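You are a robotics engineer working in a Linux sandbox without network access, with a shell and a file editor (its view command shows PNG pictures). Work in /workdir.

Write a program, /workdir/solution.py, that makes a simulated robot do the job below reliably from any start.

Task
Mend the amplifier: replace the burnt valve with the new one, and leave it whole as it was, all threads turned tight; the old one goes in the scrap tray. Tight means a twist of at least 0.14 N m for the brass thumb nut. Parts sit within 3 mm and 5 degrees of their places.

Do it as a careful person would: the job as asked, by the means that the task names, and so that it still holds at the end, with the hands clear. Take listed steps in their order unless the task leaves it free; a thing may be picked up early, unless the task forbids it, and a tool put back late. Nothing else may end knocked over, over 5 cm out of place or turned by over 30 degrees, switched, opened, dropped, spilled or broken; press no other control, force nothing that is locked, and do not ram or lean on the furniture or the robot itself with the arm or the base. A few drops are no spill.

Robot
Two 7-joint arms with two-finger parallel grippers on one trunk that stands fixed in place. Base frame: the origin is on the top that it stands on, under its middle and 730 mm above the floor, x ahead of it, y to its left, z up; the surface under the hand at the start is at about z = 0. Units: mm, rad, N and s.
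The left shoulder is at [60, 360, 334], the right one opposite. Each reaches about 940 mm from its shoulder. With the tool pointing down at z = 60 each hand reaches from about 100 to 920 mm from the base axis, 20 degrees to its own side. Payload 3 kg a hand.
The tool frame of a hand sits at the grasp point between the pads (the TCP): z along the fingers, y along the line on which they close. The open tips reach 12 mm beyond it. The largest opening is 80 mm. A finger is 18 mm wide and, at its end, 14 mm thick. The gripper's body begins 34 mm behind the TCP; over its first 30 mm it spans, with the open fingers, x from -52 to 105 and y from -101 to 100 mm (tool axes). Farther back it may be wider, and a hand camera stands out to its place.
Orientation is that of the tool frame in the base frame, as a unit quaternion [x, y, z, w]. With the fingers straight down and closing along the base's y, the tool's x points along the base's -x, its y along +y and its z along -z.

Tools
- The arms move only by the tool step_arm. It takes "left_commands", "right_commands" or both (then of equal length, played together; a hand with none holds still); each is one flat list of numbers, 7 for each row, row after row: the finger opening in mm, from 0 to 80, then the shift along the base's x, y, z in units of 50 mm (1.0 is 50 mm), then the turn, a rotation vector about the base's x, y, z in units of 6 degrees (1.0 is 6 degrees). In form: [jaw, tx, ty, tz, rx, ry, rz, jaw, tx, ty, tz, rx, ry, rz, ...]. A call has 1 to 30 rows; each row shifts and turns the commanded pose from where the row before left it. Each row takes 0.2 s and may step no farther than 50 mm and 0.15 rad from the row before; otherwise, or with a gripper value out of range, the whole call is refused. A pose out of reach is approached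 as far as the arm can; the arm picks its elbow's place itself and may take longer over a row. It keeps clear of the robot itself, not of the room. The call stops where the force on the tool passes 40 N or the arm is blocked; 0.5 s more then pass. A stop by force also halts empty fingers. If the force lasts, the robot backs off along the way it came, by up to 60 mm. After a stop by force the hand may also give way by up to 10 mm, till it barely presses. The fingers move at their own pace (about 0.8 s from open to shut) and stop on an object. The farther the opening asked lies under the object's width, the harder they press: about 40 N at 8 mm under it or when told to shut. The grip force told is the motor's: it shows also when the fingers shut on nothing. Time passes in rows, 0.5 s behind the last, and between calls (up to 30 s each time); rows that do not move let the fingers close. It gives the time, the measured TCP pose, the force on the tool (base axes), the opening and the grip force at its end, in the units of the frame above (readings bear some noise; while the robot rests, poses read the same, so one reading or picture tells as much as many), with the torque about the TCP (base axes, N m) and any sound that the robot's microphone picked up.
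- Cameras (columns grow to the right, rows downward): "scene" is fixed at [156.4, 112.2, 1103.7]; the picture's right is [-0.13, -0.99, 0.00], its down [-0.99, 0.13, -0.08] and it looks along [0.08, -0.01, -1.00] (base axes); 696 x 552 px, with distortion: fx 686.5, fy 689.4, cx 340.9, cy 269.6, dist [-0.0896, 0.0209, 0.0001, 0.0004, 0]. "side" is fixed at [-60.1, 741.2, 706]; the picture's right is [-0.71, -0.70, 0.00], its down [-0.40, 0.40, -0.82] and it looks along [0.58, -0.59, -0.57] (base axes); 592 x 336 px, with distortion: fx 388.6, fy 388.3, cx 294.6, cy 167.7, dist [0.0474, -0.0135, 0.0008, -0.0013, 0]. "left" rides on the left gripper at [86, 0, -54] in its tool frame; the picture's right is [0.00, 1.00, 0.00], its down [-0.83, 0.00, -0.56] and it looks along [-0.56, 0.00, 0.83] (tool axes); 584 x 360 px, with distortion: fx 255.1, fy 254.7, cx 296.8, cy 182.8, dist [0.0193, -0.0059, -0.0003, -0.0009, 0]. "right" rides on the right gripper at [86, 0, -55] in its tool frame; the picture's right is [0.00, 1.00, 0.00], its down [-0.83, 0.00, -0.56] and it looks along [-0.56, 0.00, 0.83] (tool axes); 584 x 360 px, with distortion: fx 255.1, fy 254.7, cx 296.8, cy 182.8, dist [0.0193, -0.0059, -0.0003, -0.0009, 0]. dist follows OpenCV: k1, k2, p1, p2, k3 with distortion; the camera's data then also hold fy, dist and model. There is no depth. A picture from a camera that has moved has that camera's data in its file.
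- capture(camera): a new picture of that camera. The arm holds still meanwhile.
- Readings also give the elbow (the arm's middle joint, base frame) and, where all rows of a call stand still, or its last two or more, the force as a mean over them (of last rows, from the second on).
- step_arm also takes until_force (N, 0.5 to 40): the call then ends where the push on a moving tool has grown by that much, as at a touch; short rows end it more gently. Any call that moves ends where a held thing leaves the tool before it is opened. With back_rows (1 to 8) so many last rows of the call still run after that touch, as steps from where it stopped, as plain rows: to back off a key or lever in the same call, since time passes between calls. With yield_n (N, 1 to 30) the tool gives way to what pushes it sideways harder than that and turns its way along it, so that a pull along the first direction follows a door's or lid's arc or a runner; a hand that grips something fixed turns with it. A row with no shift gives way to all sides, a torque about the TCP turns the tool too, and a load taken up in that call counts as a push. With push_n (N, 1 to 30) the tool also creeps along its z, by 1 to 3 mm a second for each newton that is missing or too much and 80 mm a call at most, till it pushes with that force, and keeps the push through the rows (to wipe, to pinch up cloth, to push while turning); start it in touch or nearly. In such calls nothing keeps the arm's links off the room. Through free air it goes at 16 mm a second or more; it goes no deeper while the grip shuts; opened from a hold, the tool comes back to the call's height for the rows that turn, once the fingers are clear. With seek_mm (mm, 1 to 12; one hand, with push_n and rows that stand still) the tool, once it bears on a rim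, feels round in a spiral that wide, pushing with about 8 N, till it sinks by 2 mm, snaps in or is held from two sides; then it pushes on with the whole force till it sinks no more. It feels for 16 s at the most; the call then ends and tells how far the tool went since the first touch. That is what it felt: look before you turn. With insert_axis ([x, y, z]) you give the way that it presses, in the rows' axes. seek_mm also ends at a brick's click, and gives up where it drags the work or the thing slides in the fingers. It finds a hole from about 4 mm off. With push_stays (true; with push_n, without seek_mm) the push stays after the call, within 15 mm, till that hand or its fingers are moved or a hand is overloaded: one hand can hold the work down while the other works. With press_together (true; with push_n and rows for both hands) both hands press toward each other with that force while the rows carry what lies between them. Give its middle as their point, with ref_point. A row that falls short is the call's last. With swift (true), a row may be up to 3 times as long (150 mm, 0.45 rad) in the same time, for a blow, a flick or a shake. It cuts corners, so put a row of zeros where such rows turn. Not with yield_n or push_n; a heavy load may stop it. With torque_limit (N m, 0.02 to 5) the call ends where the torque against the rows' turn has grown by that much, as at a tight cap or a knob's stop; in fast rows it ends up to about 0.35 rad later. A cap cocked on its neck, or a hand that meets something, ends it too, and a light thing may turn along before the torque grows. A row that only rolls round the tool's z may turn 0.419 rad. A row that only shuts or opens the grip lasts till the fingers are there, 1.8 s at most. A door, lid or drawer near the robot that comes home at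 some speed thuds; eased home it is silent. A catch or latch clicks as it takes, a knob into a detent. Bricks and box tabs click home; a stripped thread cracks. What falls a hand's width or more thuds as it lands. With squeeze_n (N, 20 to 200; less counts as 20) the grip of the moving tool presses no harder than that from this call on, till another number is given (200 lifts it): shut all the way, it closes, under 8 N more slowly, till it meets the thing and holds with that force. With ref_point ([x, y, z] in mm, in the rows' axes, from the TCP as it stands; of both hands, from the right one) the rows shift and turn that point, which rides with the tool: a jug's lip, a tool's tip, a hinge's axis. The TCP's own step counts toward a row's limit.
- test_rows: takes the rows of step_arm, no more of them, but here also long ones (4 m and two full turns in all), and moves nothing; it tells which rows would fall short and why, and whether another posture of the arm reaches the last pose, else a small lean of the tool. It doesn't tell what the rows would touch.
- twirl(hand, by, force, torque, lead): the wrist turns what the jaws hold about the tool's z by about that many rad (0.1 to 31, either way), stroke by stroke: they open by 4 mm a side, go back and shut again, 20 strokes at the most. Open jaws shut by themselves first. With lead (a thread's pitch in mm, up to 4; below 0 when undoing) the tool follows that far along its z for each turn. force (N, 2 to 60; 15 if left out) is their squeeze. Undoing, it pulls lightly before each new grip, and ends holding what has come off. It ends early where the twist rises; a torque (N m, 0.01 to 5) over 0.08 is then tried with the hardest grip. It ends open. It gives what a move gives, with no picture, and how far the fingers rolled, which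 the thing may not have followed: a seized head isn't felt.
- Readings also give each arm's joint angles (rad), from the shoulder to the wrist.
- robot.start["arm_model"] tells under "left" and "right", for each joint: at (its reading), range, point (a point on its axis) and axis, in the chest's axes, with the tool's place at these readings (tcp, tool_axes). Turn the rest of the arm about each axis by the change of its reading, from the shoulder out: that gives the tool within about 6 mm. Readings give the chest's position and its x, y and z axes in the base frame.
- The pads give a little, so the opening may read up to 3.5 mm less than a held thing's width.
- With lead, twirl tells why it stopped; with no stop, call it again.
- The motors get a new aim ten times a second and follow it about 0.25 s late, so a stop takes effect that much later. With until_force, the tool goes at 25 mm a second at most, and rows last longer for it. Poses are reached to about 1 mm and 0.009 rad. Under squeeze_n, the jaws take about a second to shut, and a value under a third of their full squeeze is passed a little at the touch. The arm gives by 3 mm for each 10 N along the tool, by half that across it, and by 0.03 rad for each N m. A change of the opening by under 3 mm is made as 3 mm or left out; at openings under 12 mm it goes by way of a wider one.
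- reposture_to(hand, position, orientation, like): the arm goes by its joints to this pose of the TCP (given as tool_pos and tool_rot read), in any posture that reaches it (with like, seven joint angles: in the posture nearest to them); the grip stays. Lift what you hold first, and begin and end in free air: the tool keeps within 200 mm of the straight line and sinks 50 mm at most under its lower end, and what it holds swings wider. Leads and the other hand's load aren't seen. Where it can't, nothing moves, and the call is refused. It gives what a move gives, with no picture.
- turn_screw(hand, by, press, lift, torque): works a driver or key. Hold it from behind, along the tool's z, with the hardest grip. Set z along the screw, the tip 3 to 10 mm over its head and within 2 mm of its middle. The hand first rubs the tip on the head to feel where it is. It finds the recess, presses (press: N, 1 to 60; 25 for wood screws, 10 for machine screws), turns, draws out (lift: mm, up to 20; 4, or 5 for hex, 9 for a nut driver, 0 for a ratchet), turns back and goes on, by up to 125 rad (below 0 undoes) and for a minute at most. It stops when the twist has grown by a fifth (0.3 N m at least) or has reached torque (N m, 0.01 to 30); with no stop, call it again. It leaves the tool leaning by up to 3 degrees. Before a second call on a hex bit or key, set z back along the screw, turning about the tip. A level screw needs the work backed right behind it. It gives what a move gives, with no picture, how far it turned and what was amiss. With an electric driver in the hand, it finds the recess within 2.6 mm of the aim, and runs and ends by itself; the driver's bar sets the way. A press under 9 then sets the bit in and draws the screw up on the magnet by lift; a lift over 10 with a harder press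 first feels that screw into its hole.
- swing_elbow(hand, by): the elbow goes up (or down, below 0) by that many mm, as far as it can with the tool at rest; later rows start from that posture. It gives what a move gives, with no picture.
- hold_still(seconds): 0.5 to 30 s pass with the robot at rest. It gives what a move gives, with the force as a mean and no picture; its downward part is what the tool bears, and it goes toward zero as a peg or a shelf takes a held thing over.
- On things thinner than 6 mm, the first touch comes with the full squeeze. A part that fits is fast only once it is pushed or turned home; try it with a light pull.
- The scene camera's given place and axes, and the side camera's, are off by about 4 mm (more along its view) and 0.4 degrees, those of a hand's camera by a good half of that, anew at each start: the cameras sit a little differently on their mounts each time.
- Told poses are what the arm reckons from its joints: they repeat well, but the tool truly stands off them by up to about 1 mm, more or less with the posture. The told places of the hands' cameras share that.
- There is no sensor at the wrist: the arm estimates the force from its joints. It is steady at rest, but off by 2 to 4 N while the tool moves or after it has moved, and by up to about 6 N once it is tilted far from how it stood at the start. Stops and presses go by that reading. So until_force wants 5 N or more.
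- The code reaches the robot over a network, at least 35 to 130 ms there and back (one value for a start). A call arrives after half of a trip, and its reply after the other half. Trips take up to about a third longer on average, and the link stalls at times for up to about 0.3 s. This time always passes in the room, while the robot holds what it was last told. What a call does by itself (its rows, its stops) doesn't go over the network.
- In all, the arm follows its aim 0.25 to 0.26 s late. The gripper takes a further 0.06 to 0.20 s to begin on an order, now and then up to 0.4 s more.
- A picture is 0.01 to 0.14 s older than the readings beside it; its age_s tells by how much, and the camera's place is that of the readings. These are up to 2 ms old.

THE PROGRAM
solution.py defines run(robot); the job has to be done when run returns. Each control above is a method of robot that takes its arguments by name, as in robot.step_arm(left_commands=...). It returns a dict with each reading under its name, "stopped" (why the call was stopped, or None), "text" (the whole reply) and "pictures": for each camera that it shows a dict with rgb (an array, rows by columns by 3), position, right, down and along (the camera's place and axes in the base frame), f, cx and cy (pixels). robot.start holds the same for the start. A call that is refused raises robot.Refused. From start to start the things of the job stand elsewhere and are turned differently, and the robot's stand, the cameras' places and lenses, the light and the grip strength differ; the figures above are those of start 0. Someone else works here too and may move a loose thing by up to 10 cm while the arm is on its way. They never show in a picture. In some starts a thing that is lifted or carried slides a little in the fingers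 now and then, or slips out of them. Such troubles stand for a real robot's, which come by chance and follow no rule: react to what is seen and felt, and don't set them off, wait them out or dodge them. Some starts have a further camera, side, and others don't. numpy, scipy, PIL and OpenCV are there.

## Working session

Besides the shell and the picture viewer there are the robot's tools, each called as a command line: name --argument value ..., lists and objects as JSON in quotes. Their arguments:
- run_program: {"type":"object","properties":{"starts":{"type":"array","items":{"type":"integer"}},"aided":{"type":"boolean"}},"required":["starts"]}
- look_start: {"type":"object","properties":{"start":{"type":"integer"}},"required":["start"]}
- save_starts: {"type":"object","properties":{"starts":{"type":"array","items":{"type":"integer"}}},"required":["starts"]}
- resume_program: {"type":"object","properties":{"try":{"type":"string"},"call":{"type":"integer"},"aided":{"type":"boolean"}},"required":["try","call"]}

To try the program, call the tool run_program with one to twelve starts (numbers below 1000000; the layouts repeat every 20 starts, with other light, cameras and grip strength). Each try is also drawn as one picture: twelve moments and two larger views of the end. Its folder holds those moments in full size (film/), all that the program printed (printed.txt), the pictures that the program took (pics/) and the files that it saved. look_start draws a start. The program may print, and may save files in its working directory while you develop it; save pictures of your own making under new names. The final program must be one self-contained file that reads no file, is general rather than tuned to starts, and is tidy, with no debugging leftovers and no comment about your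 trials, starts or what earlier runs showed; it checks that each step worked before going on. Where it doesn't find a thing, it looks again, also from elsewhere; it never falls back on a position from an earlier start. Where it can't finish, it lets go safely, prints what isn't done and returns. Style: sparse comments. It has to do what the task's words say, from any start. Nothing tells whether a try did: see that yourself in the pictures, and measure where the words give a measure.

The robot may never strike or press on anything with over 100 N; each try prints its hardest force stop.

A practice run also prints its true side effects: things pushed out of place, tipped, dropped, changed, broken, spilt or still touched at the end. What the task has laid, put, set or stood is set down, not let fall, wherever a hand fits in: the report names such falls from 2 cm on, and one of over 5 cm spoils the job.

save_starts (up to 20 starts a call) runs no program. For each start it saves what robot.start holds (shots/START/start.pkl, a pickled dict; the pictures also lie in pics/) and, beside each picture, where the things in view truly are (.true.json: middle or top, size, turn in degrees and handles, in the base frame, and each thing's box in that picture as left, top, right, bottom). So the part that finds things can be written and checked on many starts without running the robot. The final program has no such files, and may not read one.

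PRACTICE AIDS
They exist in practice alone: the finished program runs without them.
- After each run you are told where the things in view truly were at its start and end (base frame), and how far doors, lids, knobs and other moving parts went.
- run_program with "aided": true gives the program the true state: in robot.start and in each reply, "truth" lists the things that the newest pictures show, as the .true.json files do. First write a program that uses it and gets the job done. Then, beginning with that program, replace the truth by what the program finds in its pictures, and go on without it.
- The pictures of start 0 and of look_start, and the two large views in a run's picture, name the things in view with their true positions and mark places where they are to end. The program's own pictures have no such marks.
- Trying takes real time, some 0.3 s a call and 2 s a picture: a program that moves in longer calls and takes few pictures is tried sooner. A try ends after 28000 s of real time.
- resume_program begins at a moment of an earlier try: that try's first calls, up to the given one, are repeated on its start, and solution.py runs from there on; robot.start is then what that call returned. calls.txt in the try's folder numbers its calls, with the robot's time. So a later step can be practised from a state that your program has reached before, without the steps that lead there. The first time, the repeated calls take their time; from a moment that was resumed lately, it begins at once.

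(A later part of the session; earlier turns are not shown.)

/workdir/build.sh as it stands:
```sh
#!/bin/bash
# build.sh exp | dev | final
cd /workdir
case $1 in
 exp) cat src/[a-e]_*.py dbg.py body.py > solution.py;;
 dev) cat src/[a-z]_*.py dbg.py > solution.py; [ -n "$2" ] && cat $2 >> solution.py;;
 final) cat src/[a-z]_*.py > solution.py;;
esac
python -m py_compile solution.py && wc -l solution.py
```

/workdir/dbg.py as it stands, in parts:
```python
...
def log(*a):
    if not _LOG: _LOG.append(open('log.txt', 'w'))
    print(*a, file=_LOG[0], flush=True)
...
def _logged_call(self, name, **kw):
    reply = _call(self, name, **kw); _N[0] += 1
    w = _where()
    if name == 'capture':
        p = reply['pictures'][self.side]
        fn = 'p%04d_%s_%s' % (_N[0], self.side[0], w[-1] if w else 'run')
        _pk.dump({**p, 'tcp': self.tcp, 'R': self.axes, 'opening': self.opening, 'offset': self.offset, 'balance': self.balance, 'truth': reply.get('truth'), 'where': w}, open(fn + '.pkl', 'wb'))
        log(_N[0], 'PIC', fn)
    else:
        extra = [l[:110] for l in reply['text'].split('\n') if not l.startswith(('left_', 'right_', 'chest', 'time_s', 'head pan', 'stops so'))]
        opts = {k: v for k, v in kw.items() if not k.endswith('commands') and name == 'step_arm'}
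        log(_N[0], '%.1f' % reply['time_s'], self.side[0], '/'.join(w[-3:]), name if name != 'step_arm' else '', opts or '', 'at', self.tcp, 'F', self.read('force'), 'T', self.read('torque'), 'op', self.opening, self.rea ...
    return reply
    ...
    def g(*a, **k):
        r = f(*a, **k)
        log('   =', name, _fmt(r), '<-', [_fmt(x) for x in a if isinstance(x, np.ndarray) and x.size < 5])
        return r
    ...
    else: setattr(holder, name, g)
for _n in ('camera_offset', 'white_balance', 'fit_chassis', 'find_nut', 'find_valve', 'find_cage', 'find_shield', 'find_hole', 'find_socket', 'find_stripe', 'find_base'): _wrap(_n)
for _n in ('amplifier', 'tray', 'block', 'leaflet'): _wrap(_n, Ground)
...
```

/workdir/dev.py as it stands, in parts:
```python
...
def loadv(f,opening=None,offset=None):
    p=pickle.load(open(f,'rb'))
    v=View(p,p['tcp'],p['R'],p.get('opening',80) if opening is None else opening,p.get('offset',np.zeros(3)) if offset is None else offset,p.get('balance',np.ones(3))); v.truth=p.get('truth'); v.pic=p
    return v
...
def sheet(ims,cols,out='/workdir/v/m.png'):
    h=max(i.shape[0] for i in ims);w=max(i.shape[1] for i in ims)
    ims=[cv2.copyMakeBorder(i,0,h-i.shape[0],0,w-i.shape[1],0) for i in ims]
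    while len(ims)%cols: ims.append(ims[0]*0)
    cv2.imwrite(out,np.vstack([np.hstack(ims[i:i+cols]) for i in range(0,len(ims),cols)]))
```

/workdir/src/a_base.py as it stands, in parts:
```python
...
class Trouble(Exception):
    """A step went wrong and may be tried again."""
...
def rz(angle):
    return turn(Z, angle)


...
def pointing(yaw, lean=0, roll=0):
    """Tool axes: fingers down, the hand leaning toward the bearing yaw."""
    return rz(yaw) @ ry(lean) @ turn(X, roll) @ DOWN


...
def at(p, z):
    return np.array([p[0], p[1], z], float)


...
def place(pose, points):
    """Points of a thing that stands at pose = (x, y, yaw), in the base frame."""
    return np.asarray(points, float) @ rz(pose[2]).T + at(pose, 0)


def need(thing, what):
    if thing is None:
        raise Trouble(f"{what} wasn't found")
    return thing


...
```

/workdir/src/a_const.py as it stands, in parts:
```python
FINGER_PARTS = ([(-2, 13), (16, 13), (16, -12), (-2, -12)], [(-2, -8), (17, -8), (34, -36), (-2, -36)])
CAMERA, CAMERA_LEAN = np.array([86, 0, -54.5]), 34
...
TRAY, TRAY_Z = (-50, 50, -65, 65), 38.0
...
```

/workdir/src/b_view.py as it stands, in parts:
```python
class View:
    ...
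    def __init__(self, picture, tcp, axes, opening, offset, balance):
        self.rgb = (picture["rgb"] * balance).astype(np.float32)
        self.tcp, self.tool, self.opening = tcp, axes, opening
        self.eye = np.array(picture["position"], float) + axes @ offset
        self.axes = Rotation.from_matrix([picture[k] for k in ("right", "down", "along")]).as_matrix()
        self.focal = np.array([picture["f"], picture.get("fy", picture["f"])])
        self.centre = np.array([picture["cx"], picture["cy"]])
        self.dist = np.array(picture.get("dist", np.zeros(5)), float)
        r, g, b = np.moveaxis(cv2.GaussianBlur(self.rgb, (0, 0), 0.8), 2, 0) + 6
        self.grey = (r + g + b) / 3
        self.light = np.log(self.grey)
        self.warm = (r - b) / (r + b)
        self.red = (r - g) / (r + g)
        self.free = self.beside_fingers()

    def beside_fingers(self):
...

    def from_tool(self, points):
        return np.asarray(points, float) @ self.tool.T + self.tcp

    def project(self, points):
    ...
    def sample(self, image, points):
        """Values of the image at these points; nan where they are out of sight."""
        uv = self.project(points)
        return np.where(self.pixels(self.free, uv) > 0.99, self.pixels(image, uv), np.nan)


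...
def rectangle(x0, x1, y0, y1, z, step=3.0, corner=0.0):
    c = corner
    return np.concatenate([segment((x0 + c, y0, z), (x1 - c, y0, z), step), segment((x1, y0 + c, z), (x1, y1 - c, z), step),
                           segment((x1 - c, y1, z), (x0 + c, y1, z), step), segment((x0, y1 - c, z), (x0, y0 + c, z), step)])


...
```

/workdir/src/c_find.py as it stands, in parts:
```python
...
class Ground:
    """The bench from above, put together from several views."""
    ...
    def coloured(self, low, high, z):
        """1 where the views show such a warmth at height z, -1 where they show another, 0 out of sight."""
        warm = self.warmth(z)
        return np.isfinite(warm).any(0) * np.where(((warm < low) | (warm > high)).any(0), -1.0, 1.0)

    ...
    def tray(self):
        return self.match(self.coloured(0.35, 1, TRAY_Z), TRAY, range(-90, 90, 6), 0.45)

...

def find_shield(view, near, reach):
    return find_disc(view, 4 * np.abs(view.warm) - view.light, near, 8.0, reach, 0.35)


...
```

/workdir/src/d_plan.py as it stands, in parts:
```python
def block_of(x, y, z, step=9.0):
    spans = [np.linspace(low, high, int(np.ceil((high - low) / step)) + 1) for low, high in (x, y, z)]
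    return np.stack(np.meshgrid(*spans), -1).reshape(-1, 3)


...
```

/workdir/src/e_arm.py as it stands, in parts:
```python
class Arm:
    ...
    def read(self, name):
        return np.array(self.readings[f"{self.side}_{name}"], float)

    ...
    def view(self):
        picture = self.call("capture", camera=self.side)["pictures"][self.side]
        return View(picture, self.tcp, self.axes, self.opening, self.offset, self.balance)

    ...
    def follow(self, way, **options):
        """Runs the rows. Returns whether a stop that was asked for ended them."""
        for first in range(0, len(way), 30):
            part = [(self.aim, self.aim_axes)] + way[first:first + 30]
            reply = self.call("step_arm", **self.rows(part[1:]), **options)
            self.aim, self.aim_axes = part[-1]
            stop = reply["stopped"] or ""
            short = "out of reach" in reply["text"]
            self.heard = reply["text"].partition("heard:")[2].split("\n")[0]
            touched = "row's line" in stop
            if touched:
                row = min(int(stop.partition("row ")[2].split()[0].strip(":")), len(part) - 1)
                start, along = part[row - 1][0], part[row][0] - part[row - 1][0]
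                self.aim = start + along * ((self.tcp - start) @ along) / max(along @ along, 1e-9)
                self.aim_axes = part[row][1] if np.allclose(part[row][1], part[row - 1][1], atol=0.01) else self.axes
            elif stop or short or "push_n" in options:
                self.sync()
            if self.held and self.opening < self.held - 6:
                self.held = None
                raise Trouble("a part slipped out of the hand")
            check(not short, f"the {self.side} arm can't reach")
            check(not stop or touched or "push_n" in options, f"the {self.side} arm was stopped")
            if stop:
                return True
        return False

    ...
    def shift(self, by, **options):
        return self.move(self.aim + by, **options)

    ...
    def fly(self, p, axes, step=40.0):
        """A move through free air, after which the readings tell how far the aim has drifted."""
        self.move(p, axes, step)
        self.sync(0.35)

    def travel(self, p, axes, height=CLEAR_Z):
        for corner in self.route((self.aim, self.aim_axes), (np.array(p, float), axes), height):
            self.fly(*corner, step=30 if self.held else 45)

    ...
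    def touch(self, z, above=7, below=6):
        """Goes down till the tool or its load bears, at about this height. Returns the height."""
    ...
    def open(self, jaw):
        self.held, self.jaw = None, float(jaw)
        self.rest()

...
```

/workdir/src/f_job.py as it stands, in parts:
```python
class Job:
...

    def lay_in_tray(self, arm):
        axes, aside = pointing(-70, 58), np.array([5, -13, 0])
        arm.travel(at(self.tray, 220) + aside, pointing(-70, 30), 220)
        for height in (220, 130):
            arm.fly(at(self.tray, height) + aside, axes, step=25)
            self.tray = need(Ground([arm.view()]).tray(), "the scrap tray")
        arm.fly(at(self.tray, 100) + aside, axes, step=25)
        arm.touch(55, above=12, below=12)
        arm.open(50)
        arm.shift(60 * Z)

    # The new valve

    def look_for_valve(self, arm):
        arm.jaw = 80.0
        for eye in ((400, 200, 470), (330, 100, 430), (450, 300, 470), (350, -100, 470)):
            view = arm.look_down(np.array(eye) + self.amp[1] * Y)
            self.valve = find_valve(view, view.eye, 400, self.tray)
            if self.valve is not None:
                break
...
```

```bash
cd /workdir && cat > lg.sh <<'EOF'
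#!/bin/bash
# lg.sh dir [from] [to] : short log
awk -v a=${2:-0} -v b=${3:-99999} '/^[0-9]+ /{n=$1} n>=a&&n<=b' runs/$1/log.txt | grep -v " PIC " | sed -E 's/ T \[[^]]*\]//; s/ j \[[^]]*\]//; s/ +/ /g; s/\[ /[/g; s/ \]/]/g; s/stopped in row/stop/; s/\(left hand\)|\(right hand\)//' | cut -c1-${W:-190}
EOF
chmod +x lg.sh; ./lg.sh 029_start5 0 48; echo ...; ./lg.sh 029_start5 112 140; ls runs/029_start0/*tray*
```

```text
1 1.6 l look_down/travel/fly at [440.7 330.2 376.8] F [1.6 -1.1 -0.2] op 49.9 0.1 ["left joints allow a turn about the tool's z of: [3.665, -1.92]"]
 TRUTH [('valve cage', [352.0, 75.0, 117.0], -90.0, 0), ('new valve', [255.0, 154.0, 25.0], 155.0, 92), ('output valve', [352.0, 75.0, 93.0], -90.0, 0), ('rectifier valve', [352.0, 19.0, 90.
 = camera_offset ([1.83 3.2 -2.22], 1.0) <- []
 = white_balance [1. 0.99 1.] <- []
4 3.2 l look_down/travel/fly at [453. 318.5 372.7] F [-0.1 0.8 -3.9] op 80.0 0.1 ["left joints allow a turn about the tool's z of: [3.665, -1.92]"]
6 4.8 r look_down/travel/fly at [440.2 -120.4 376.8] F [-2.7 -0.8 -1.1] op 49.9 0.1 ["right joints allow a turn about the tool's z of: [1.571, -4.014]"]
 TRUTH [('scrap tray', [440.0, -215.0, 24.0], -90.0, 0)]
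 = camera_offset ([-1.74 -1.58 2.68], 1.0) <- []
 = white_balance [0.98 1. 1.03] <- []
9 6.4 r look_down/travel/fly at [440.9 -125.5 387.9] F [-0.3 -0.9 -0.5] op 80.0 0.0 ["right joints allow a turn about the tool's z of: [1.571, -4.014]"]
 = amplifier [352. 76. 0.] <- []
 = tray [440. -214. 0.] <- []
 = block [426. 324. 0.] <- []
 = leaflet [((0, 0, 0), (np.float64(506.0), np.float64(756.0), np.float <- ['[352. 76. 0.]']
11 9.6 l park/travel/fly at [480.4 359.7 399.8] F [-0.5 -0.8 0.5] op 80.0 0.1 ["left joints allow a turn about the tool's z of: [4.538, -2.967]"]
12 11.5 l use/park/fly at [379.4 596.4 440.3] F [-1.4 -2.5 0.8] op 80.0 0.1 ["left joints allow a turn about the tool's z of: [4.014, -2.793]"]
13 14.1 r look_at_end/travel/fly at [397.1 37.2 326.9] F [-0.2 -0.5 -2.4] op 32.1 0.0 ["right joints allow a turn about the tool's z of: [2.269, -3.316]"]
14 16.7 r look_at_end/travel/fly at [351.9 199.9 265.7] F [0.3 0.9 -2.] op 32.1 0.0 ["right joints allow a turn about the tool's z of: [2.967, -2.967]"]
15 17.5 r look_at_end/travel/fly at [351.9 200.1 230.8] F [0.3 0.4 -1.9] op 32.1 0.0 ["right joints allow a turn about the tool's z of: [2.793, -3.142]"]
 = fit_chassis [353.23 72.8 0.07] <- ['[352. 76. 0.]']
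 = find_nut [352.55 196.81 77.] <- ['[353.08 196.8 77.]']
17 18.8 r take_off_nut/close_in_on_nut/fly at [352.1 197.5 122.] F [-0.5 1.8 -1.2] op 32.1 0.0 ["right joints allow a turn about the tool's z of: [2.793, -3.142]"]
 TRUTH [('burnt valve', [352.0, 131.0, 87.0], -90.0, 0)]
 = find_nut [353.02 196.2 77.] <- ['[352.55 196.81 77.]']
19 19.9 r take_off_nut/close_in_on_nut/fly at [352.7 196.2 99.1] F [0.4 0. -3.9] op 32.1 0.0 ["right joints allow a turn about the tool's z of: [2.793, -3.142]"]
 = find_nut [353.06 196.9 77.] <- ['[353.02 196.2 77.]']
21 20.8 r take_off_nut/close_in_on_nut/fly at [353.1 196.5 96.6] F [-1.1 1.6 -4.] op 32.1 0.1 ["right joints allow a turn about the tool's z of: [2.793, -3.142]"]
22 22.0 r take_off_nut/close_in_on_nut/approach {'until_force': 9} at [352.9 196.8 80.4] F [1. 1.7 -4.] op 32.1 0.0 ["right joints allow a turn about the tool's z of: [2.793, -3.142]"]
23 22.8 r take_off_nut/g/feel_nut at [353.1 196.6 102.1] F [1.3 0.1 -2.2] op 32.1 0.1 ["right joints allow a turn about the tool's z of: [2.793, -3.142]"]
24 24.0 r take_off_nut/g/feel_nut at [353.2 196.6 101.8] F [1. 0.8 -2.5] op 0.0 26.4 ["right joints allow a turn about the tool's z of: [2.793, -3.142]"]
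25 25.0 r take_off_nut/g/feel_nut {'squeeze_n': 25} at [353.2 196.6 101.8] F [1. 0.8 -2.4] op 0.0 26.3 ["right joints allow a turn about the tool's z of: [2.793, -3.142]"]
26 25.7 r feel_nut/g/touch at [353.3 196.6 99.8] F [2.1 0.9 -1.4] op 0.0 25.9 ["right joints allow a turn about the tool's z of: [2.793, -3.142]"]
27 27.0 r feel_nut/g/touch {'until_force': 5.5} at [352.8 196.3 92.] F [-0.6 0.7 -1.] op 0.0 25.8 ["right joints allow a turn about the tool's z of: [2.793, -3.142]", 'stop 3 : the force on 
 = touch 92.0 <- []
28 27.8 r take_off_nut/g/feel_nut at [353. 196.4 92.] F [-0.5 0.1 0.4] op 0.0 26.0 ["right joints allow a turn about the tool's z of: [2.793, -3.142]"]
29 28.6 r take_off_nut/g/feel_nut at [352.9 196.1 102.] F [0.8 -0.8 -2.4] op 0.0 26.7 ["right joints allow a turn about the tool's z of: [2.793, -3.142]"]
30 29.8 r g/feel_nut/open at [353. 196.1 102.] F [0.8 -0.7 -2.4] op 31.9 0.1 ["right joints allow a turn about the tool's z of: [2.793, -3.142]"]
31 30.6 r g/feel_nut/fly at [352.8 196.8 102.] F [0.5 -0.3 -1.9] op 31.9 0.1 ["right joints allow a turn about the tool's z of: [2.793, -3.142]"]
 = feel_nut 92.0 <- ['[353.06 196.9 77.]']
32 32.0 r attempt/take_off_nut/approach {'until_force': 9} at [353.2 196.6 80.7] F [0.2 -1.3 0.2] op 31.9 0.1 ["right joints allow a turn about the tool's z of: [2.793, -3.142]"]
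33 33.2 r attempt/take_off_nut/stroke at [352.9 197.1 80.6] F [1.5 1.6 -2.5] op 31.9 0.1 ["right joints allow a turn about the tool's z of: [2.967, -3.316]"]
34 34.4 r take_off_nut/stroke/grip {'squeeze_n': 40} at [353.1 197.3 80.6] F [2.8 2.1 -2.3] op 21.0 33.9 ["right joints allow a turn about the tool's z of: [2.967, -3.316]"]
35 36.5 r attempt/take_off_nut/stroke at [353.9 197.6 80.7] F [4.8 7.8 -4.7] op 21.0 34.0 ["right joints allow a turn about the tool's z of: [3.142, -2.967]"]
36 38.0 r take_off_nut/stroke/open at [353.9 197.6 80.6] F [0.8 1.3 -4.7] op 31.9 0.0 ["right joints allow a turn about the tool's z of: [3.142, -2.967]"]
37 39.4 r attempt/take_off_nut/stroke at [353.1 197. 80.4] F [-0.1 1.9 -2.7] op 31.9 0.0 ["right joints allow a turn about the tool's z of: [2.967, -3.316]"]
38 40.4 r take_off_nut/stroke/grip {'squeeze_n': 40} at [353.1 197.1 81.1] F [0.5 1.6 -0.7] op 21.0 33.7 ["right joints allow a turn about the tool's z of: [2.967, -3.316]"]
39 42.6 r attempt/take_off_nut/stroke at [353.8 197.7 81.1] F [4.2 5.7 0.4] op 21.0 34.4 ["right joints allow a turn about the tool's z of: [3.142, -2.967]"]
40 44.0 r take_off_nut/stroke/open at [353.8 197.7 81.] F [0.2 1. -0.8] op 31.9 0.0 ["right joints allow a turn about the tool's z of: [3.142, -2.967]"]
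41 45.5 r attempt/take_off_nut/spin at [353.1 196.3 80.5] F [0.2 0.9 -3.2] op 31.9 0.1 ["right joints allow a turn about the tool's z of: [2.967, -3.316]"]
42 46.7 r take_off_nut/spin/open at [353.5 196.2 80.5] F [0. 1.4 -3.2] op 24.0 0.0 ["right joints allow a turn about the tool's z of: [2.967, -3.316]"]
43 52.7 r attempt/take_off_nut/spin at [353.4 196.4 80.1] F [1. 0.9 -1.5] op 24.0 0.0 ["right joints allow a turn about the tool's z of: [2.967, -3.316]"]
44 53.7 r attempt/take_off_nut/open at [353.4 196.5 80.2] F [0.9 0.9 -1.6] op 31.9 0.0 ["right joints allow a turn about the tool's z of: [2.967, -3.316]"]
45 54.5 r attempt/take_off_nut/spin at [353.4 196.5 80.2] F [0.9 0.9 -1.7] op 31.9 0.2 ["right joints allow a turn about the tool's z of: [2.967, -3.316]"]
46 55.5 r take_off_nut/spin/open at [353.4 196.5 80.2] F [1. 0.9 -1.6] op 24.0 0.0 ["right joints allow a turn about the tool's z of: [2.967, -3.316]"]
47 61.5 r attempt/take_off_nut/spin at [353.7 196.5 79.9] F [1.7 1.1 -3.7] op 24.0 0.1 ["right joints allow a turn about the tool's z of: [2.967, -3.316]"]
48 62.4 r attempt/take_off_nut/open at [353.8 196.7 80.1] F [1.6 1. -3.3] op 31.9 0.1 ["right joints allow a turn about the tool's z of: [2.967, -3.316]"]
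...
112 158.9 l take_off_nut/spin/open at [354.9 -47.8 79.8] F [-0.7 -2.4 -2.1] op 24.1 0.0 ["left joints allow a turn about the tool's z of: [3.491, -2.618]"]
113 164.9 l attempt/take_off_nut/spin at [354.6 -47.4 80.3] F [-0.7 -3.2 -1.7] op 24.1 0.0 ["left joints allow a turn about the tool's z of: [3.491, -2.618]"]
114 165.9 l attempt/take_off_nut/open at [354.6 -47.4 80.2] F [-0.7 -3.3 -1.8] op 32.1 0.0 ["left joints allow a turn about the tool's z of: [3.491, -2.618]"]
115 166.7 l attempt/take_off_nut/spin at [354.6 -47.4 80.3] F [-0.7 -3.2 -1.8] op 32.1 0.1 ["left joints allow a turn about the tool's z of: [3.491, -2.618]"]
116 167.6 l take_off_nut/spin/open at [354.6 -47.4 80.2] F [-0.7 -3.3 -1.8] op 24.1 0.0 ["left joints allow a turn about the tool's z of: [3.491, -2.618]"]
117 173.6 l attempt/take_off_nut/spin at [354.9 -47.6 80.1] F [-1.5 -3.7 -0.1] op 24.1 0.0 ["left joints allow a turn about the tool's z of: [3.491, -2.618]"]
118 174.6 l g/comes_up/grip {'squeeze_n': 25} at [354. -47.1 80.] F [-3.5 -2.7 0.7] op 21.1 22.6 ["left joints allow a turn about the tool's z of: [3.491, -2.618]"]
119 175.4 l take_off_nut/g/comes_up at [354. -47.1 80.] F [-2.4 -6. -8.3] op 21.1 23.0 ["left joints allow a turn about the tool's z of: [3.491, -2.618]"]
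120 176.2 l take_off_nut/g/comes_up at [354. -47.1 80.] F [-4. -2.7 0.6] op 21.1 23.3 ["left joints allow a turn about the tool's z of: [3.491, -2.618]"]
 = comes_up False <- []
121 177.2 l attempt/take_off_nut/open at [355. -47.1 80.] F [0. -2.9 -0.5] op 32.2 0.0 ["left joints allow a turn about the tool's z of: [3.491, -2.618]"]
122 177.9 l attempt/take_off_nut/spin at [355. -47.1 80.] F [0. -2.9 -0.4] op 32.2 0.0 ["left joints allow a turn about the tool's z of: [3.491, -2.618]"]
123 178.9 l take_off_nut/spin/open at [355. -47.1 79.9] F [0. -2.9 -0.4] op 24.1 0.1 ["left joints allow a turn about the tool's z of: [3.491, -2.618]"]
124 184.9 l attempt/take_off_nut/spin at [354.8 -47. 79.5] F [-2.7 -3. -1.1] op 24.1 0.1 ["left joints allow a turn about the tool's z of: [3.491, -2.618]"]
125 186.6 l g/comes_up/grip {'squeeze_n': 25} at [354.5 -46.9 80.9] F [-3. -2.6 -1.1] op 21.0 20.6 ["left joints allow a turn about the tool's z of: [3.491, -2.618]"]
126 187.4 l take_off_nut/g/comes_up at [354.5 -47. 83.] F [-1.9 -3.6 -2.6] op 21.0 20.1 ["left joints allow a turn about the tool's z of: [3.491, -2.618]"]
 = comes_up True <- []
127 188.3 l attempt/take_off_nut/lay_nut_down at [354.3 -47.1 97.9] F [-1.4 0.2 -2.2] op 21.4 0.0 ["left joints allow a turn about the tool's z of: [3.491, -2.618]"]
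128 188.8 l attempt/take_off_nut/lay_nut_down at [358.2 -48. 97.6] F [-1.8 -1.7 -1.7] op 7.9 0.1 ["left joints allow a turn about the tool's z of: [3.316, -2.618]", 'stop 1 : the held thing 
!!! TROUBLE ('a part slipped out of the hand',) ['attempt', 'take_off_nut', 'lay_nut_down']
129 190.0 l attempt/recover/open at [358.2 -48. 97.6] F [-1.4 -1.2 -1.7] op 31.6 0.0 ["left joints allow a turn about the tool's z of: [3.316, -2.618]"]
130 191.0 l attempt/recover at [358.2 -48.2 157.3] F [-1.4 -1.9 -1.6] op 31.6 0.0 ["left joints allow a turn about the tool's z of: [3.316, -2.618]"]
131 192.2 l look_at_end/travel/fly at [358.3 -47.8 265.7] F [-0.4 -2.4 -2.8] op 31.6 0.0 ["left joints allow a turn about the tool's z of: [2.967, -2.618]"]
132 193.2 l look_at_end/travel/fly at [351.7 -47.6 265.8] F [-1.3 -3.8 -0.6] op 31.6 0.1 ["left joints allow a turn about the tool's z of: [2.793, -2.793]"]
133 194.0 l look_at_end/travel/fly at [352.2 -48.6 230.7] F [0.1 -2.1 -0.6] op 31.6 0.1 ["left joints allow a turn about the tool's z of: [2.967, -2.793]"]
 TRUTH [('valve cage', [353.0, 75.0, 117.0], -90.0, 0), ('output valve', [353.0, 75.0, 93.0], -90.0, 0), ('rectifier valve', [353.0, 19.0, 90.0], -90.0, 0), ('valve shield', [353.0, 131.0, 9
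 = fit_chassis [355.02 75.7 -0.11] <- ['[352. 76. 0.]']
 = find_nut [354.5 -48.18 77.] <- ['[354.78 -48.3 77.]']
135 195.3 l take_off_nut/close_in_on_nut/fly at [354.4 -48.1 121.9] F [-1.6 -1.2 -1.7] op 31.6 0.0 ["left joints allow a turn about the tool's z of: [3.316, -2.618]"]
 = find_nut [354.27 -48.57 77.] <- ['[354.5 -48.18 77.]']
137 196.2 l take_off_nut/close_in_on_nut/fly at [354.7 -48.8 98.6] F [-2.1 -2.3 -2.9] op 31.6 0.1 ["left joints allow a turn about the tool's z of: [3.316, -2.618]"]
 = find_nut [353.58 -48.54 77.] <- ['[354.27 -48.57 77.]']
139 197.0 l take_off_nut/close_in_on_nut/fly at [353.8 -48.5 97.] F [0.1 -3.3 -1.5] op 31.6 0.0 ["left joints allow a turn about the tool's z of: [3.316, -2.618]"]
140 198.3 l take_off_nut/close_in_on_nut/approach {'until_force': 9} at [353.4 -48.2 80.2] F [-2.6 -2.2 -0.1] op 31.6 0.0 ["left joints allow a turn about the tool's z of: [3.316, -2.618]"]
runs/029_start0/p0192_r_lay_in_tray.pkl
```

```bash
cd /workdir && sed -i "s/('left_', 'right_', 'chest'/('left joints', 'right joints', 'left_', 'right_', 'chest'/" dbg.py && sed -i 's/self.aim, self.aim_axes = part\[-1\]/self.aim, self.aim_axes = part[-1][0].copy(), part[-1][1]/' src/e_arm.py && sed -i 's/| grep -v " PIC "/| grep -v " PIC " | sed -E "s\/\\"(left|right) joints allow[^\\"]*\\",? ?\/\/"/' lg.sh && cat > t.py <<'EOF'
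from dev import *
ims=[]
for f in sorted(glob.glob('runs/029_start*/*tray*.pkl'))[:2]:
    v=loadv(f); g=Ground([v]); e=g.coloured(.35,1,38)
    ims+=[v.rgb[...,::-1].clip(0,255).astype(np.uint8), cv2.cvtColor((e[:,100:450]*120+128).astype(np.uint8),cv2.COLOR_GRAY2BGR)]
sheet(ims,2)
EOF
python t.py; ./lg.sh 029_start17 | grep -n "=\|!!" | cut -c1-110 | sed -n '12,60p'
```

```text
25: = find_nut [354.56 247.54 77.] <- ['[354.43 247.32 77.]']
33: = touch 92.4 <- []
38: = feel_nut 92.5 <- ['[354.56 247.54 77.]']
66: = comes_up False <- []
74: = comes_up False <- []
82: = comes_up False <- []
90: = comes_up False <- []
98: = comes_up False <- []
113: = comes_up True <- []
118: = touch 78.3 <- []
129: = fit_chassis [353.03 126.5 0.12] <- ['[352. 124. 0.]']
130: = find_nut [353.46 3.39 77.] <- ['[353.28 2.5 77.]']
132: = find_nut [353.41 3.24 77.] <- ['[353.46 3.39 77.]']
134: = find_nut [353.93 2.71 77.] <- ['[353.41 3.24 77.]']
142: = touch 92.4 <- []
147: = feel_nut 92.4 <- ['[353.93 2.71 77.]']
175: = comes_up False <- []
182: = comes_up True <- []
187: = touch 78.0 <- []
194: = fit_chassis [351.93 123.44 0.04] <- ['[352. 124. 0.]']
195: = free_spot [244. -142. 0.04] <- []
206: = touch 120.9 <- []
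212: = free_spot [400. -62. 0.] <- ['[400.06 -61.53 0.]']
215: = fit_chassis [351.62 124.81 -0.1] <- ['[351.93 123.44 0.04]']
226: = touch 71.5 <- []
232: = fit_chassis [351.81 125.06 -0.05] <- ['[351.62 124.81 -0.1]']
243: = tray None <- []
244:!!! TROUBLE ("the scrap tray wasn't found",) ['attempt', 'scrap_burnt_valve', 'lay_in_tray', 'need']
```

View /workdir/v/m.png

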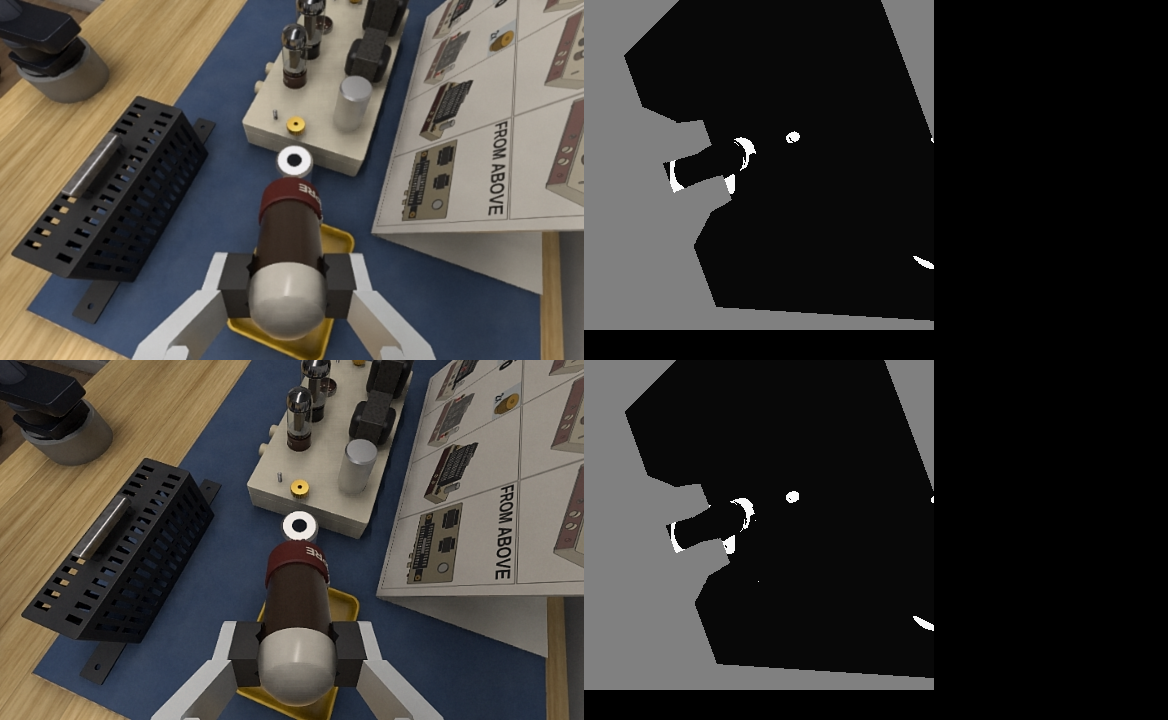

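```bash
cd /workdir && python - <<'EOF'
s=open('src/b_view.py').read()
old=s[s.index("        self.free = self.beside_fingers()"):s.index("    def from_tool")]
s=s.replace(old,'''        self.free = np.pad(np.ones(np.array(self.grey.shape) - 2, np.float32), 1)
        for side in (1, -1):
            for part in FINGER_PARTS:
                self.hide([(x, side * (opening / 2 + y), z) for x in (-11, 11) for y, z in part])

    def hide(self, corners):
        """Leaves out what lies behind these corners, given in tool axes."""
        cv2.fillConvexPoly(self.free, cv2.convexHull(self.project(self.from_tool(corners)).astype(np.int32)), 0)
        return self

''')
open('src/b_view.py','w').write(s)
s=open('src/f_job.py').read()
old=s[s.index("    def lay_in_tray"):s.index("    # The new valve")]
s=s.replace(old,'''    def lay_in_tray(self, arm):
        axes, load = pointing(-70, 58), block_of((-19, 19), (-19, 19), (-20, 68), 90)
        for _ in range(4):
            arm.travel(at(self.tray, 225) + 130 * rz(-70)[:, 0], pointing(-70, CAMERA_LEAN), 215)
            self.tray = need(Ground([arm.view().hide(load)]).tray(), "the scrap tray")
            p = at(self.tray, 55) + 14 * rz(-70)[:, 0]
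            arm.fly(p + 110 * Z, axes, step=30)
            arm.fly(p + 45 * Z, axes, step=20)
            if shows_tray(arm.view().hide(load), self.tray):
                arm.touch(p[2], above=12, below=12)
                arm.open(50)
                return arm.shift(60 * Z)
        raise Trouble("the scrap tray wasn't found")

''')
open('src/f_job.py','w').write(s)
s=open('src/c_find.py').read()
s=s.replace('''def find_shield''','''def shows_tray(view, pose):
    """Whether the rim of the tray is still at this pose."""
    inner, outer = (view.sample(view.warm, place(pose, rectangle(*(np.add(TRAY, (-d, d, -d, d))), TRAY_Z)[:, 0])) for d in (-9, 22))
    return (inner > 0.33).sum() > 0.7 * np.isfinite(inner).sum() and (outer > 0.35).sum() < 0.15 * np.isfinite(outer).sum()


def find_shield''')
open('src/c_find.py','w').write(s)
s=open('dbg.py').read()
s=s.replace("'find_base')","'find_base', 'shows_tray')")
s+='''    _spin = Job.spin
    def _sp(self, arm, *a):
        _spin(self, arm, *a)
        if 'truth' in self.left.robot.start and _PEEK: arm.view()
    Job.spin = _sp
    _stroke = Job.stroke
    def _st(self, arm, *a):
        _stroke(self, arm, *a)
        if 'truth' in self.left.robot.start and _PEEK: arm.view()
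    Job.stroke = _st
_PEEK = True
'''
open('dbg.py','w').write(s)
EOF
./build.sh dev
```

```text
1235 solution.py
```

run_program --starts '[0,3,5,17]' --aided true

```text
start 0: the program ran to its end; ended at 335 s after 244 calls; force stops 0; side effects: none; picture: runs/030_start0/film.png
truly, at the start (base frame, mm): valve cage middle [352.0, 125.0, 117.0], turned -90.0 degrees; new valve middle [389.0, 397.0, 25.0], turned -123.0 degrees; output valve middle [352.0, 125.0, 93.0], turned -90.0 degrees; rectifier valve middle [352.0, 69.0, 90.0], turned -90.0 degrees; valve shield middle [352.0, 181.0, 98.0], turned -90.0 degrees; brass thumb nut middle [352.0, 249.0, 70.0], turned -90.0 degrees; brass thumb nut middle [352.0, 1.0, 70.0], turned -90.0 degrees; scrap tray top [439.0, -165.0, 14.0], turned -90.0 degrees; leaflet middle [604.0, 125.0, 143.0], turned -90.0 degrees; scrap tray middle [439.0, -165.0, 24.0], turned -90.0 degrees; amplifier chassis middle [385.0, 125.0, 66.0], turned -90.0 degrees
truly, at the end (base frame, mm): valve cage middle [244.0, -140.0, 67.0], turned -90.0 degrees; new valve middle [389.0, 397.0, 25.0], turned -123.0 degrees; output valve middle [353.0, 125.0, 93.0], turned -90.0 degrees; rectifier valve middle [353.0, 69.0, 90.0], turned -90.0 degrees; valve shield middle [400.0, -60.0, 48.0], turned -90.0 degrees; brass thumb nut middle [383.0, 257.0, 67.0], turned -42.0 degrees; brass thumb nut middle [382.0, -8.0, 67.0], turned -4.0 degrees; burnt valve middle [430.0, -161.0, 28.0], turned -157.0 degrees; scrap tray top [440.0, -165.0, 14.0], turned -90.0 degrees
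! 218 ['stand_valve_up', 'g'] no hand gets at the new valve
! 229 ['stand_valve_up', 'g'] no hand gets at the new valve
! 240 ['stand_valve_up', 'g'] no hand gets at the new valve
Stopped because no hand gets at the new valve. Not done: stand the new valve in the block; plug the new valve in; put on the shield; put on the cage; screw on the right nut; screw on the left nut

start 3: the program crashed; ended at 326 s after 234 calls; force stops 1, the hardest at 40 N; side effects: valve shield is still touched; picture: runs/030_start3/film.png
truly, at the start (base frame, mm): valve cage middle [352.0, 25.0, 117.0], turned -90.0 degrees; new valve middle [390.0, 294.0, 25.0], turned 89.0 degrees; output valve middle [352.0, 25.0, 93.0], turned -90.0 degrees; rectifier valve middle [353.0, -31.0, 90.0], turned -90.0 degrees; valve shield middle [352.0, 81.0, 98.0], turned -90.0 degrees; brass thumb nut middle [352.0, 149.0, 70.0], turned -90.0 degrees; brass thumb nut middle [353.0, -99.0, 70.0], turned -90.0 degrees; scrap tray top [440.0, -265.0, 14.0], turned -90.0 degrees; leaflet middle [604.0, 25.0, 143.0], turned -90.0 degrees; scrap tray middle [440.0, -265.0, 24.0], turned -90.0 degrees; amplifier chassis middle [385.0, 25.0, 66.0], turned -90.0 degrees; blue job board middle [440.0, 25.0, 13.0], turned -90.0 degrees
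truly, at the end (base frame, mm): valve cage middle [243.0, -166.0, 67.0], turned -90.0 degrees; new valve middle [390.0, 294.0, 25.0], turned 89.0 degrees; output valve middle [353.0, 25.0, 93.0], turned -90.0 degrees; rectifier valve middle [353.0, -31.0, 90.0], turned -90.0 degrees; valve shield middle [402.0, -160.0, 48.0], turned -90.0 degrees; brass thumb nut middle [386.0, 157.0, 67.0], turned 59.0 degrees; brass thumb nut middle [384.0, -108.0, 67.0], turned 127.0 degrees; burnt valve middle [353.0, 81.0, 87.0], turned -90.0 degrees; scrap tray top [440.0, -265.0, 14.0], turned -90.0 degrees; scrap tray middle [440.0, -265.0, 24.0], turned -90.0 degrees; amplifier chassis middle [386.0, 25.0, 66.0], turned -90.0 degrees; blue job board middle [441.0, 25.0, 13.0], turned -90.0 degrees; leaflet middle [604.0, 25.0, 143.0], turned -90.0 degrees
! 234 ['take_off_shield', 'set_shield_down'] the right arm was stopped
held

start 5: the program crashed; ended at 306 s after 302 calls; force stops 0; side effects: new valve is still touched; picture: runs/030_start5/film.png
truly, at the start (base frame, mm): valve cage middle [352.0, 75.0, 117.0], turned -90.0 degrees; new valve middle [255.0, 154.0, 25.0], turned 155.0 degrees; output valve middle [352.0, 75.0, 93.0], turned -90.0 degrees; rectifier valve middle [352.0, 19.0, 90.0], turned -90.0 degrees; valve shield middle [352.0, 131.0, 98.0], turned -90.0 degrees; brass thumb nut middle [352.0, 199.0, 70.0], turned -90.0 degrees; brass thumb nut middle [353.0, -49.0, 70.0], turned -90.0 degrees; scrap tray top [440.0, -215.0, 14.0], turned -90.0 degrees; leaflet middle [604.0, 75.0, 143.0], turned -90.0 degrees; amplifier chassis middle [385.0, 75.0, 66.0], turned -90.0 degrees
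truly, at the end (base frame, mm): valve cage middle [243.0, -168.0, 67.0], turned -90.0 degrees; new valve middle [296.0, 270.0, 117.0], turned 148.0 degrees; output valve middle [352.0, 75.0, 93.0], turned -90.0 degrees; rectifier valve middle [353.0, 19.0, 90.0], turned -90.0 degrees; valve shield middle [400.0, -108.0, 48.0], turned -90.0 degrees; brass thumb nut middle [383.0, 210.0, 67.0], turned 131.0 degrees; brass thumb nut middle [381.0, -58.0, 67.0], turned -33.0 degrees; burnt valve middle [436.0, -224.0, 28.0], turned -155.0 degrees; scrap tray top [440.0, -215.0, 14.0], turned -90.0 degrees; amplifier chassis middle [385.0, 75.0, 66.0], turned -90.0 degrees; blue job board middle [440.0, 75.0, 13.0], turned -90.0 degrees; leaflet middle [604.0, 75.0, 143.0], turned -90.0 degrees
! 212 ['stand_valve_up', 'travel'] the left arm can't reach
held

start 17: the program ran to its end; ended at 529 s after 367 calls; force stops 0; side effects: none; picture: runs/030_start17/film.png
truly, at the start (base frame, mm): valve cage middle [352.0, 125.0, 117.0], turned -90.0 degrees; new valve middle [410.0, 442.0, 25.0], turned 84.0 degrees; output valve middle [352.0, 125.0, 93.0], turned -90.0 degrees; rectifier valve middle [352.0, 69.0, 90.0], turned -90.0 degrees; valve shield middle [352.0, 181.0, 98.0], turned -90.0 degrees; brass thumb nut middle [352.0, 249.0, 70.0], turned -90.0 degrees; brass thumb nut middle [352.0, 1.0, 70.0], turned -90.0 degrees; scrap tray top [439.0, -165.0, 14.0], turned -90.0 degrees; leaflet middle [604.0, 125.0, 143.0], turned -90.0 degrees; scrap tray middle [439.0, -165.0, 24.0], turned -90.0 degrees; amplifier chassis middle [385.0, 125.0, 66.0], turned -90.0 degrees; blue job board middle [440.0, 125.0, 13.0], turned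 -90.0 degrees
truly, at the end (base frame, mm): valve cage middle [244.0, -140.0, 67.0], turned -90.0 degrees; new valve middle [352.0, 181.0, 89.0], turned -99.0 degrees; output valve middle [353.0, 125.0, 93.0], turned -90.0 degrees; rectifier valve middle [353.0, 69.0, 90.0], turned -90.0 degrees; valve shield middle [353.0, 181.0, 98.0], turned -90.0 degrees; brass thumb nut middle [382.0, 258.0, 67.0], turned -83.0 degrees; brass thumb nut middle [380.0, -8.0, 67.0], turned 22.0 degrees; burnt valve middle [439.0, -174.0, 28.0], turned -158.0 degrees; scrap tray top [440.0, -165.0, 14.0], turned -90.0 degrees
! 342 ['put_on_cage', 'need'] the cage wasn't found
! 351 ['put_on_cage', 'need'] the cage wasn't found
! 360 ['put_on_cage', 'need'] the cage wasn't found
Stopped because the cage wasn't found. Not done: put on the cage; screw on the right nut; screw on the left nut
```

```bash
cd /workdir && W=150 ./lg.sh 030_start3 224 236; echo; W=150 ./lg.sh 030_start0 208 219; echo; W=130 ./lg.sh 030_start5 205 214 | uniq -c | cut -c6-; grep "^21[0-2] " runs/030_start5/log.txt | grep -o "j \[.*" | cut -c1-200; echo;  W=170 ./lg.sh 030_start17 285 325
```

```text
224 309.4 r look_down/travel/fly at [435.5 25.1 337.6] F [-1.5 0.9 1.6] op 79.8 0.0 
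 TRUTH [('valve cage', [243.0, -166.0, 67.0], -90.0, 0)]
 = fit_chassis [353.56 25.81 0.14] <- ['[353.91 25.16 -0.13]']
226 312.7 r reach_into_socket/travel/fly at [352.8 82.2 265.4] F [0.2 0.3 1.7] op 55.6 0.1 
227 313.9 r reach_into_socket/travel/fly at [353.3 82.6 158.5] F [-1.4 0.5 1.7] op 55.6 0.1 
228 315.9 r take_off_shield/reach_into_socket/approach {'until_force': 9} at [353.3 81.9 122.4] F [0.5 0.5 1.5] op 55.6 0.1 
229 317.8 r take_off_shield/take/grip {'squeeze_n': 30} at [353.2 81.9 122.5] F [0.5 0.4 1.5] op 39.5 26.2 
230 319.7 r attempt/take_off_shield at [352.9 82.2 137.1] F [1.1 0. 1.] op 39.2 25.3 ['heard: pop']
231 321.0 r attempt/take_off_shield/set_shield_down at [353.3 82.4 215.] F [0.2 -0.7 0.7] op 39.2 25.1 
232 323.4 r set_shield_down/travel/fly at [402.1 -159.7 215.1] F [0.1 0.5 1.3] op 39.2 24.5 
233 324.9 r set_shield_down/travel/fly at [401.8 -159.1 87.2] F [1.1 0.7 0.4] op 39.2 25.0 
234 325.9 r set_shield_down/g/touch at [401.7 -159.6 83.1] F [-0.3 0.5 0.6] op 39.2 24.9 ['stop 1 : the force on the tool passed its limit at 40 N (th
!!! TROUBLE ('the right arm was stopped',) ['attempt', 'take_off_shield', 'set_shield_down', 'g', 'touch', 'check']

208 297.3 r park/travel/fly at [480.7 -359.7 400.3] F [1.1 1.9 1.3] op 79.8 0.1 
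209 299.1 r use/park/fly at [380.2 -519.4 439.9] F [-0.6 1.5 1.8] op 79.8 0.0 
210 302.0 l look_down/travel/fly at [466.6 374.8 266.3] F [0.4 -1.2 -2.3] op 79.8 0.0 
211 303.7 l look_down/travel/fly at [466.6 373.7 206.9] F [-0.4 -3.4 -1.9] op 79.8 0.1 
 TRUTH [('burnt valve', [430.0, -161.0, 28.0], -157.0, 93)]
 = find_hole [427.36 374.74 26.] <- ['[426. 374. 26.]']
213 304.8 l look_down/travel/fly at [466.5 373.8 266.] F [-0.7 -4.1 -5.] op 79.8 0.0 
214 306.1 l look_down/travel/fly at [440.8 324.3 376.8] F [-0.2 -4.2 -4.1] op 79.8 0.1 
 = find_valve [386.23 393.71 238.5] <- ['[397.74 323.19 468.18]', '[440. -164. 0.]']
216 307.5 l look_down/travel/fly at [426.7 393.9 265.7] F [-1. -4.9 -1.8] op 79.8 0.1 
217 308.5 l look_down/travel/fly at [427.4 393.9 206.5] F [-0.9 -5.4 -2.1] op 79.8 0.0 
 = find_valve [387.77 395.75 238.] <- ['[386.23 393.71 238.5]', '[440. -164. 0.]']
!!! TROUBLE ('no hand gets at the new valve',) ['attempt', 'stand_valve_up', 'g', 'plan_carry']
219 310.3 l attempt/recover/open at [427.2 393.8 206.7] F [-1. -5.5 -2.1] op 79.8 0.1 

 1 205 296.2 l grasp_valve/travel/fly at [244.4 153.5 136.5] F [-0.6 -2.9 0.6] op 43.8 0.1 
 1  = find_valve [250.56 155.62 155.] <- ['[253.59 154.38 155.5]']
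 1 207 297.5 l grasp_valve/travel/fly at [244.3 153.2 72.] F [-0.2 -0.8 -1.5] op 43.8 0.1 
 1  = find_valve [251.05 154.39 154.5] <- ['[253.59 154.38 155.5]']
 1 209 299.6 l stand_valve_up/grasp_valve/approach {'until_force': 9} at [244.5 153.7 36.6] F [0.7 -1.2 0.2] op 43.8 0.1 
 1 210 301.0 l grasp_valve/take/grip {'squeeze_n': 30} at [244.6 153.5 36.4] F [0.6 -1.1 0.2] op 25.3 29.9 
 1  = carrying_height 130 <- ['[341.42 415.84 -30.]']
 1 211 302.5 l stand_valve_up/travel/fly at [244. 153.5 129.9] F [-1.4 -0.2 -1.8] op 25.3 29.9 
 1 212 305.5 l stand_valve_up/travel/fly at [289.7 261.5 130.9] F [-2. -4. 1.] op 25.2 29.4 ['left hand out of reach, approached as f
 1 !!! TROUBLE ("the left arm can't reach",) ['attempt', 'stand_valve_up', 'travel', 'fly', 'check']
j [-0.    0.25  0.81  2.84 -1.13  0.59  1.47] 
j [ 0.3  -0.36  0.79  2.98 -0.1   0.64  0.68] 
j [-0.53 -1.72  1.6   3.03  1.54  1.71  0.41] ['left hand out of reach, approached as far as the arm can: row 11 (row 11: joint 2, 4 at its end (1 is at the s']

285 396.2 l plug_valve_in/travel/fly at [407.3 374.1 124.7] F [0. -3.1 -0.4] op 59.5 0.0 
 = find_base [426.23 372.93 26.] <- ['[427.23 374.16 26.]']
 = find_stripe None <- ['[426.23 372.93 26.]']
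287 398.8 l plug_valve_in/travel/fly at [420.7 392.8 124.5] F [-0.9 -2.6 -0.5] op 59.5 0.0 
 = find_base [426.73 375.08 26.] <- ['[427.23 374.16 26.]']
 = find_stripe None <- ['[426.73 375.08 26.]']
289 401.4 l plug_valve_in/travel/fly at [442.2 386.8 125.] F [0.9 -3.6 0.7] op 59.5 0.1 
 = find_base None <- ['[427.23 374.16 26.]']
 = find_stripe 14.99 <- ['[427.23 374.16 26.]']
291 402.7 l plug_valve_in/travel/fly at [426.6 373.8 115.3] F [1.7 -1.2 1.8] op 44.5 0.2 
292 404.7 l attempt/plug_valve_in/approach {'until_force': 9} at [427.2 374.1 79.2] F [0.5 -1.8 2.] op 44.5 0.1 
293 406.4 l plug_valve_in/take/grip {'squeeze_n': 45} at [427.3 374. 79.] F [0.4 -2.5 2.3] op 26.4 45.5 
294 407.7 l attempt/plug_valve_in at [426.7 374.3 103.7] F [0.4 -2.2 0.1] op 26.4 45.8 
295 409.1 l plug_valve_in/travel/fly at [427.4 373.8 204.5] F [1.1 -3. -0.3] op 26.4 45.5 
296 411.9 l plug_valve_in/travel/fly at [389.3 276.5 204.4] F [0.8 -1.9 -0.8] op 26.4 45.8 
297 414.8 l plug_valve_in/travel/fly at [352.3 179.1 204.3] F [0.4 -1.9 -1.1] op 26.4 45.5 
298 415.7 l plug_valve_in/travel/fly at [352.9 179.5 190.2] F [-1.1 -2.4 0.1] op 26.4 45.9 
 TRUTH [('new valve', [353.0, 180.0, 164.0], -90.0, 1)]
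 = find_socket [353.44 180.24 64.] <- ['[352. 179.08 64.]']
 = find_base [352.55 178.9 137.2] <- ['[352.9 179.5 137.2]']
 = find_stripe -182.31 <- ['[352.55 178.9 137.2]']
300 416.8 l attempt/plug_valve_in/fly at [352.2 179.8 149.3] F [-0.3 -2.7 0.3] op 26.4 45.7 
301 417.9 l attempt/plug_valve_in at [352. 179.7 131.2] F [0.7 -3.3 0.7] op 26.4 46.2 
302 427.8 l plug_valve_in/g/seek {'push_n': 10, 'seek_mm': 5, 'insert_axis': [0, 0, -1]} at [348.9 179.4 118.1] F [0.4 -2. 1.1] op 26.6 46.1 ['the left tool went since th
 = seek 118.1 <- []
303 429.1 l attempt/plug_valve_in {'until_force': 18} at [349.3 179.5 116.] F [0.9 -2.7 -3.6] op 26.6 46.0 ['stop 4 : the force on the tool changed by as much as was aske
304 430.5 l attempt/plug_valve_in at [349.3 179.1 134.1] F [1.4 -1.5 -2.7] op 26.6 46.1 
305 431.4 l attempt/plug_valve_in at [353.1 179.8 132.3] F [-0.5 -1.2 0.] op 26.6 45.8 
306 436.2 l plug_valve_in/g/seek {'push_n': 10, 'seek_mm': 5, 'insert_axis': [0, 0, -1]} at [351.5 179. 120.1] F [0.1 -2.1 0.] op 26.6 45.7 ['the left tool went since the
 = seek 120.1 <- []
307 437.6 l attempt/plug_valve_in {'until_force': 18} at [351.9 178.9 119.7] F [2.2 -0.3 0.1] op 26.6 45.8 ['stop 4 : the force on the tool changed by as much as was aske
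308 438.8 l attempt/plug_valve_in at [350.9 179.3 132.7] F [0.1 -0.6 -0.9] op 26.6 45.9 
309 440.0 l attempt/plug_valve_in at [351.7 179.2 130.3] F [1.8 -2.9 -0.9] op 26.6 45.7 
310 442.9 l plug_valve_in/g/seek {'push_n': 10, 'seek_mm': 5, 'insert_axis': [0, 0, -1]} at [351.2 179.6 118.2] F [1.3 -1.1 0.9] op 26.6 45.7 ['the left tool went since t
 = seek 118.2 <- []
311 444.4 l attempt/plug_valve_in {'until_force': 18} at [351.6 179.4 115.2] F [2. -0.9 -5.6] op 26.6 46.0 ['heard: snap', 'stop 4 : the force on the tool changed by as m
312 445.8 l attempt/plug_valve_in/open at [351.7 179.4 115.2] F [1.1 -1.4 -0.4] op 39.5 0.1 
313 446.7 l attempt/plug_valve_in at [351. 179.2 176.9] F [-0.1 -1.8 0.8] op 39.5 0.0 
314 447.9 l park/travel/fly at [351.3 179.8 267.5] F [-0.2 -1.1 -1.1] op 79.6 0.0 
315 449.8 l park/travel/fly at [479.7 361.1 400.9] F [2.2 -0.9 0.9] op 79.6 0.1 
316 452.1 l use/park/fly at [379.6 643.3 440.8] F [0.7 -0.9 -0.1] op 79.6 0.0 
317 455.8 r look_down/travel/fly at [431.9 124.6 336.2] F [-1.5 -0.8 2.9] op 79.8 0.1 
 TRUTH [('new valve', [352.0, 180.0, 89.0], -99.0, 2)]
 = fit_chassis [351.65 125.12 -0.26] <- ['[351.98 123.08 -0.02]']
319 459.1 r put_on_shield/travel/fly at [399.7 -62.2 265.7] F [-0.5 0.8 1.1] op 59.9 0.0 
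320 460.1 r put_on_shield/travel/fly at [399.5 -61.4 196.] F [-1.7 -2.7 3.] op 59.9 0.2 
 = find_shield [400.96 -62.83 86.] <- ['[400. -62. 86.]']
322 461.1 r put_on_shield/travel/fly at [400.5 -62.7 125.6] F [-1.4 -0.8 2.6] op 59.9 0.0 
 = find_shield [400.9 -63.51 86.] <- ['[400.96 -62.83 86.]']
324 461.9 r attempt/put_on_shield/fly at [400.8 -63.4 106.] F [-2.5 -0.7 3.1] op 59.9 0.1 
325 463.9 r attempt/put_on_shield/approach {'until_force': 9} at [401. -64. 71.5] F [-0.5 -2. 4.5] op 59.9 0.0 
```

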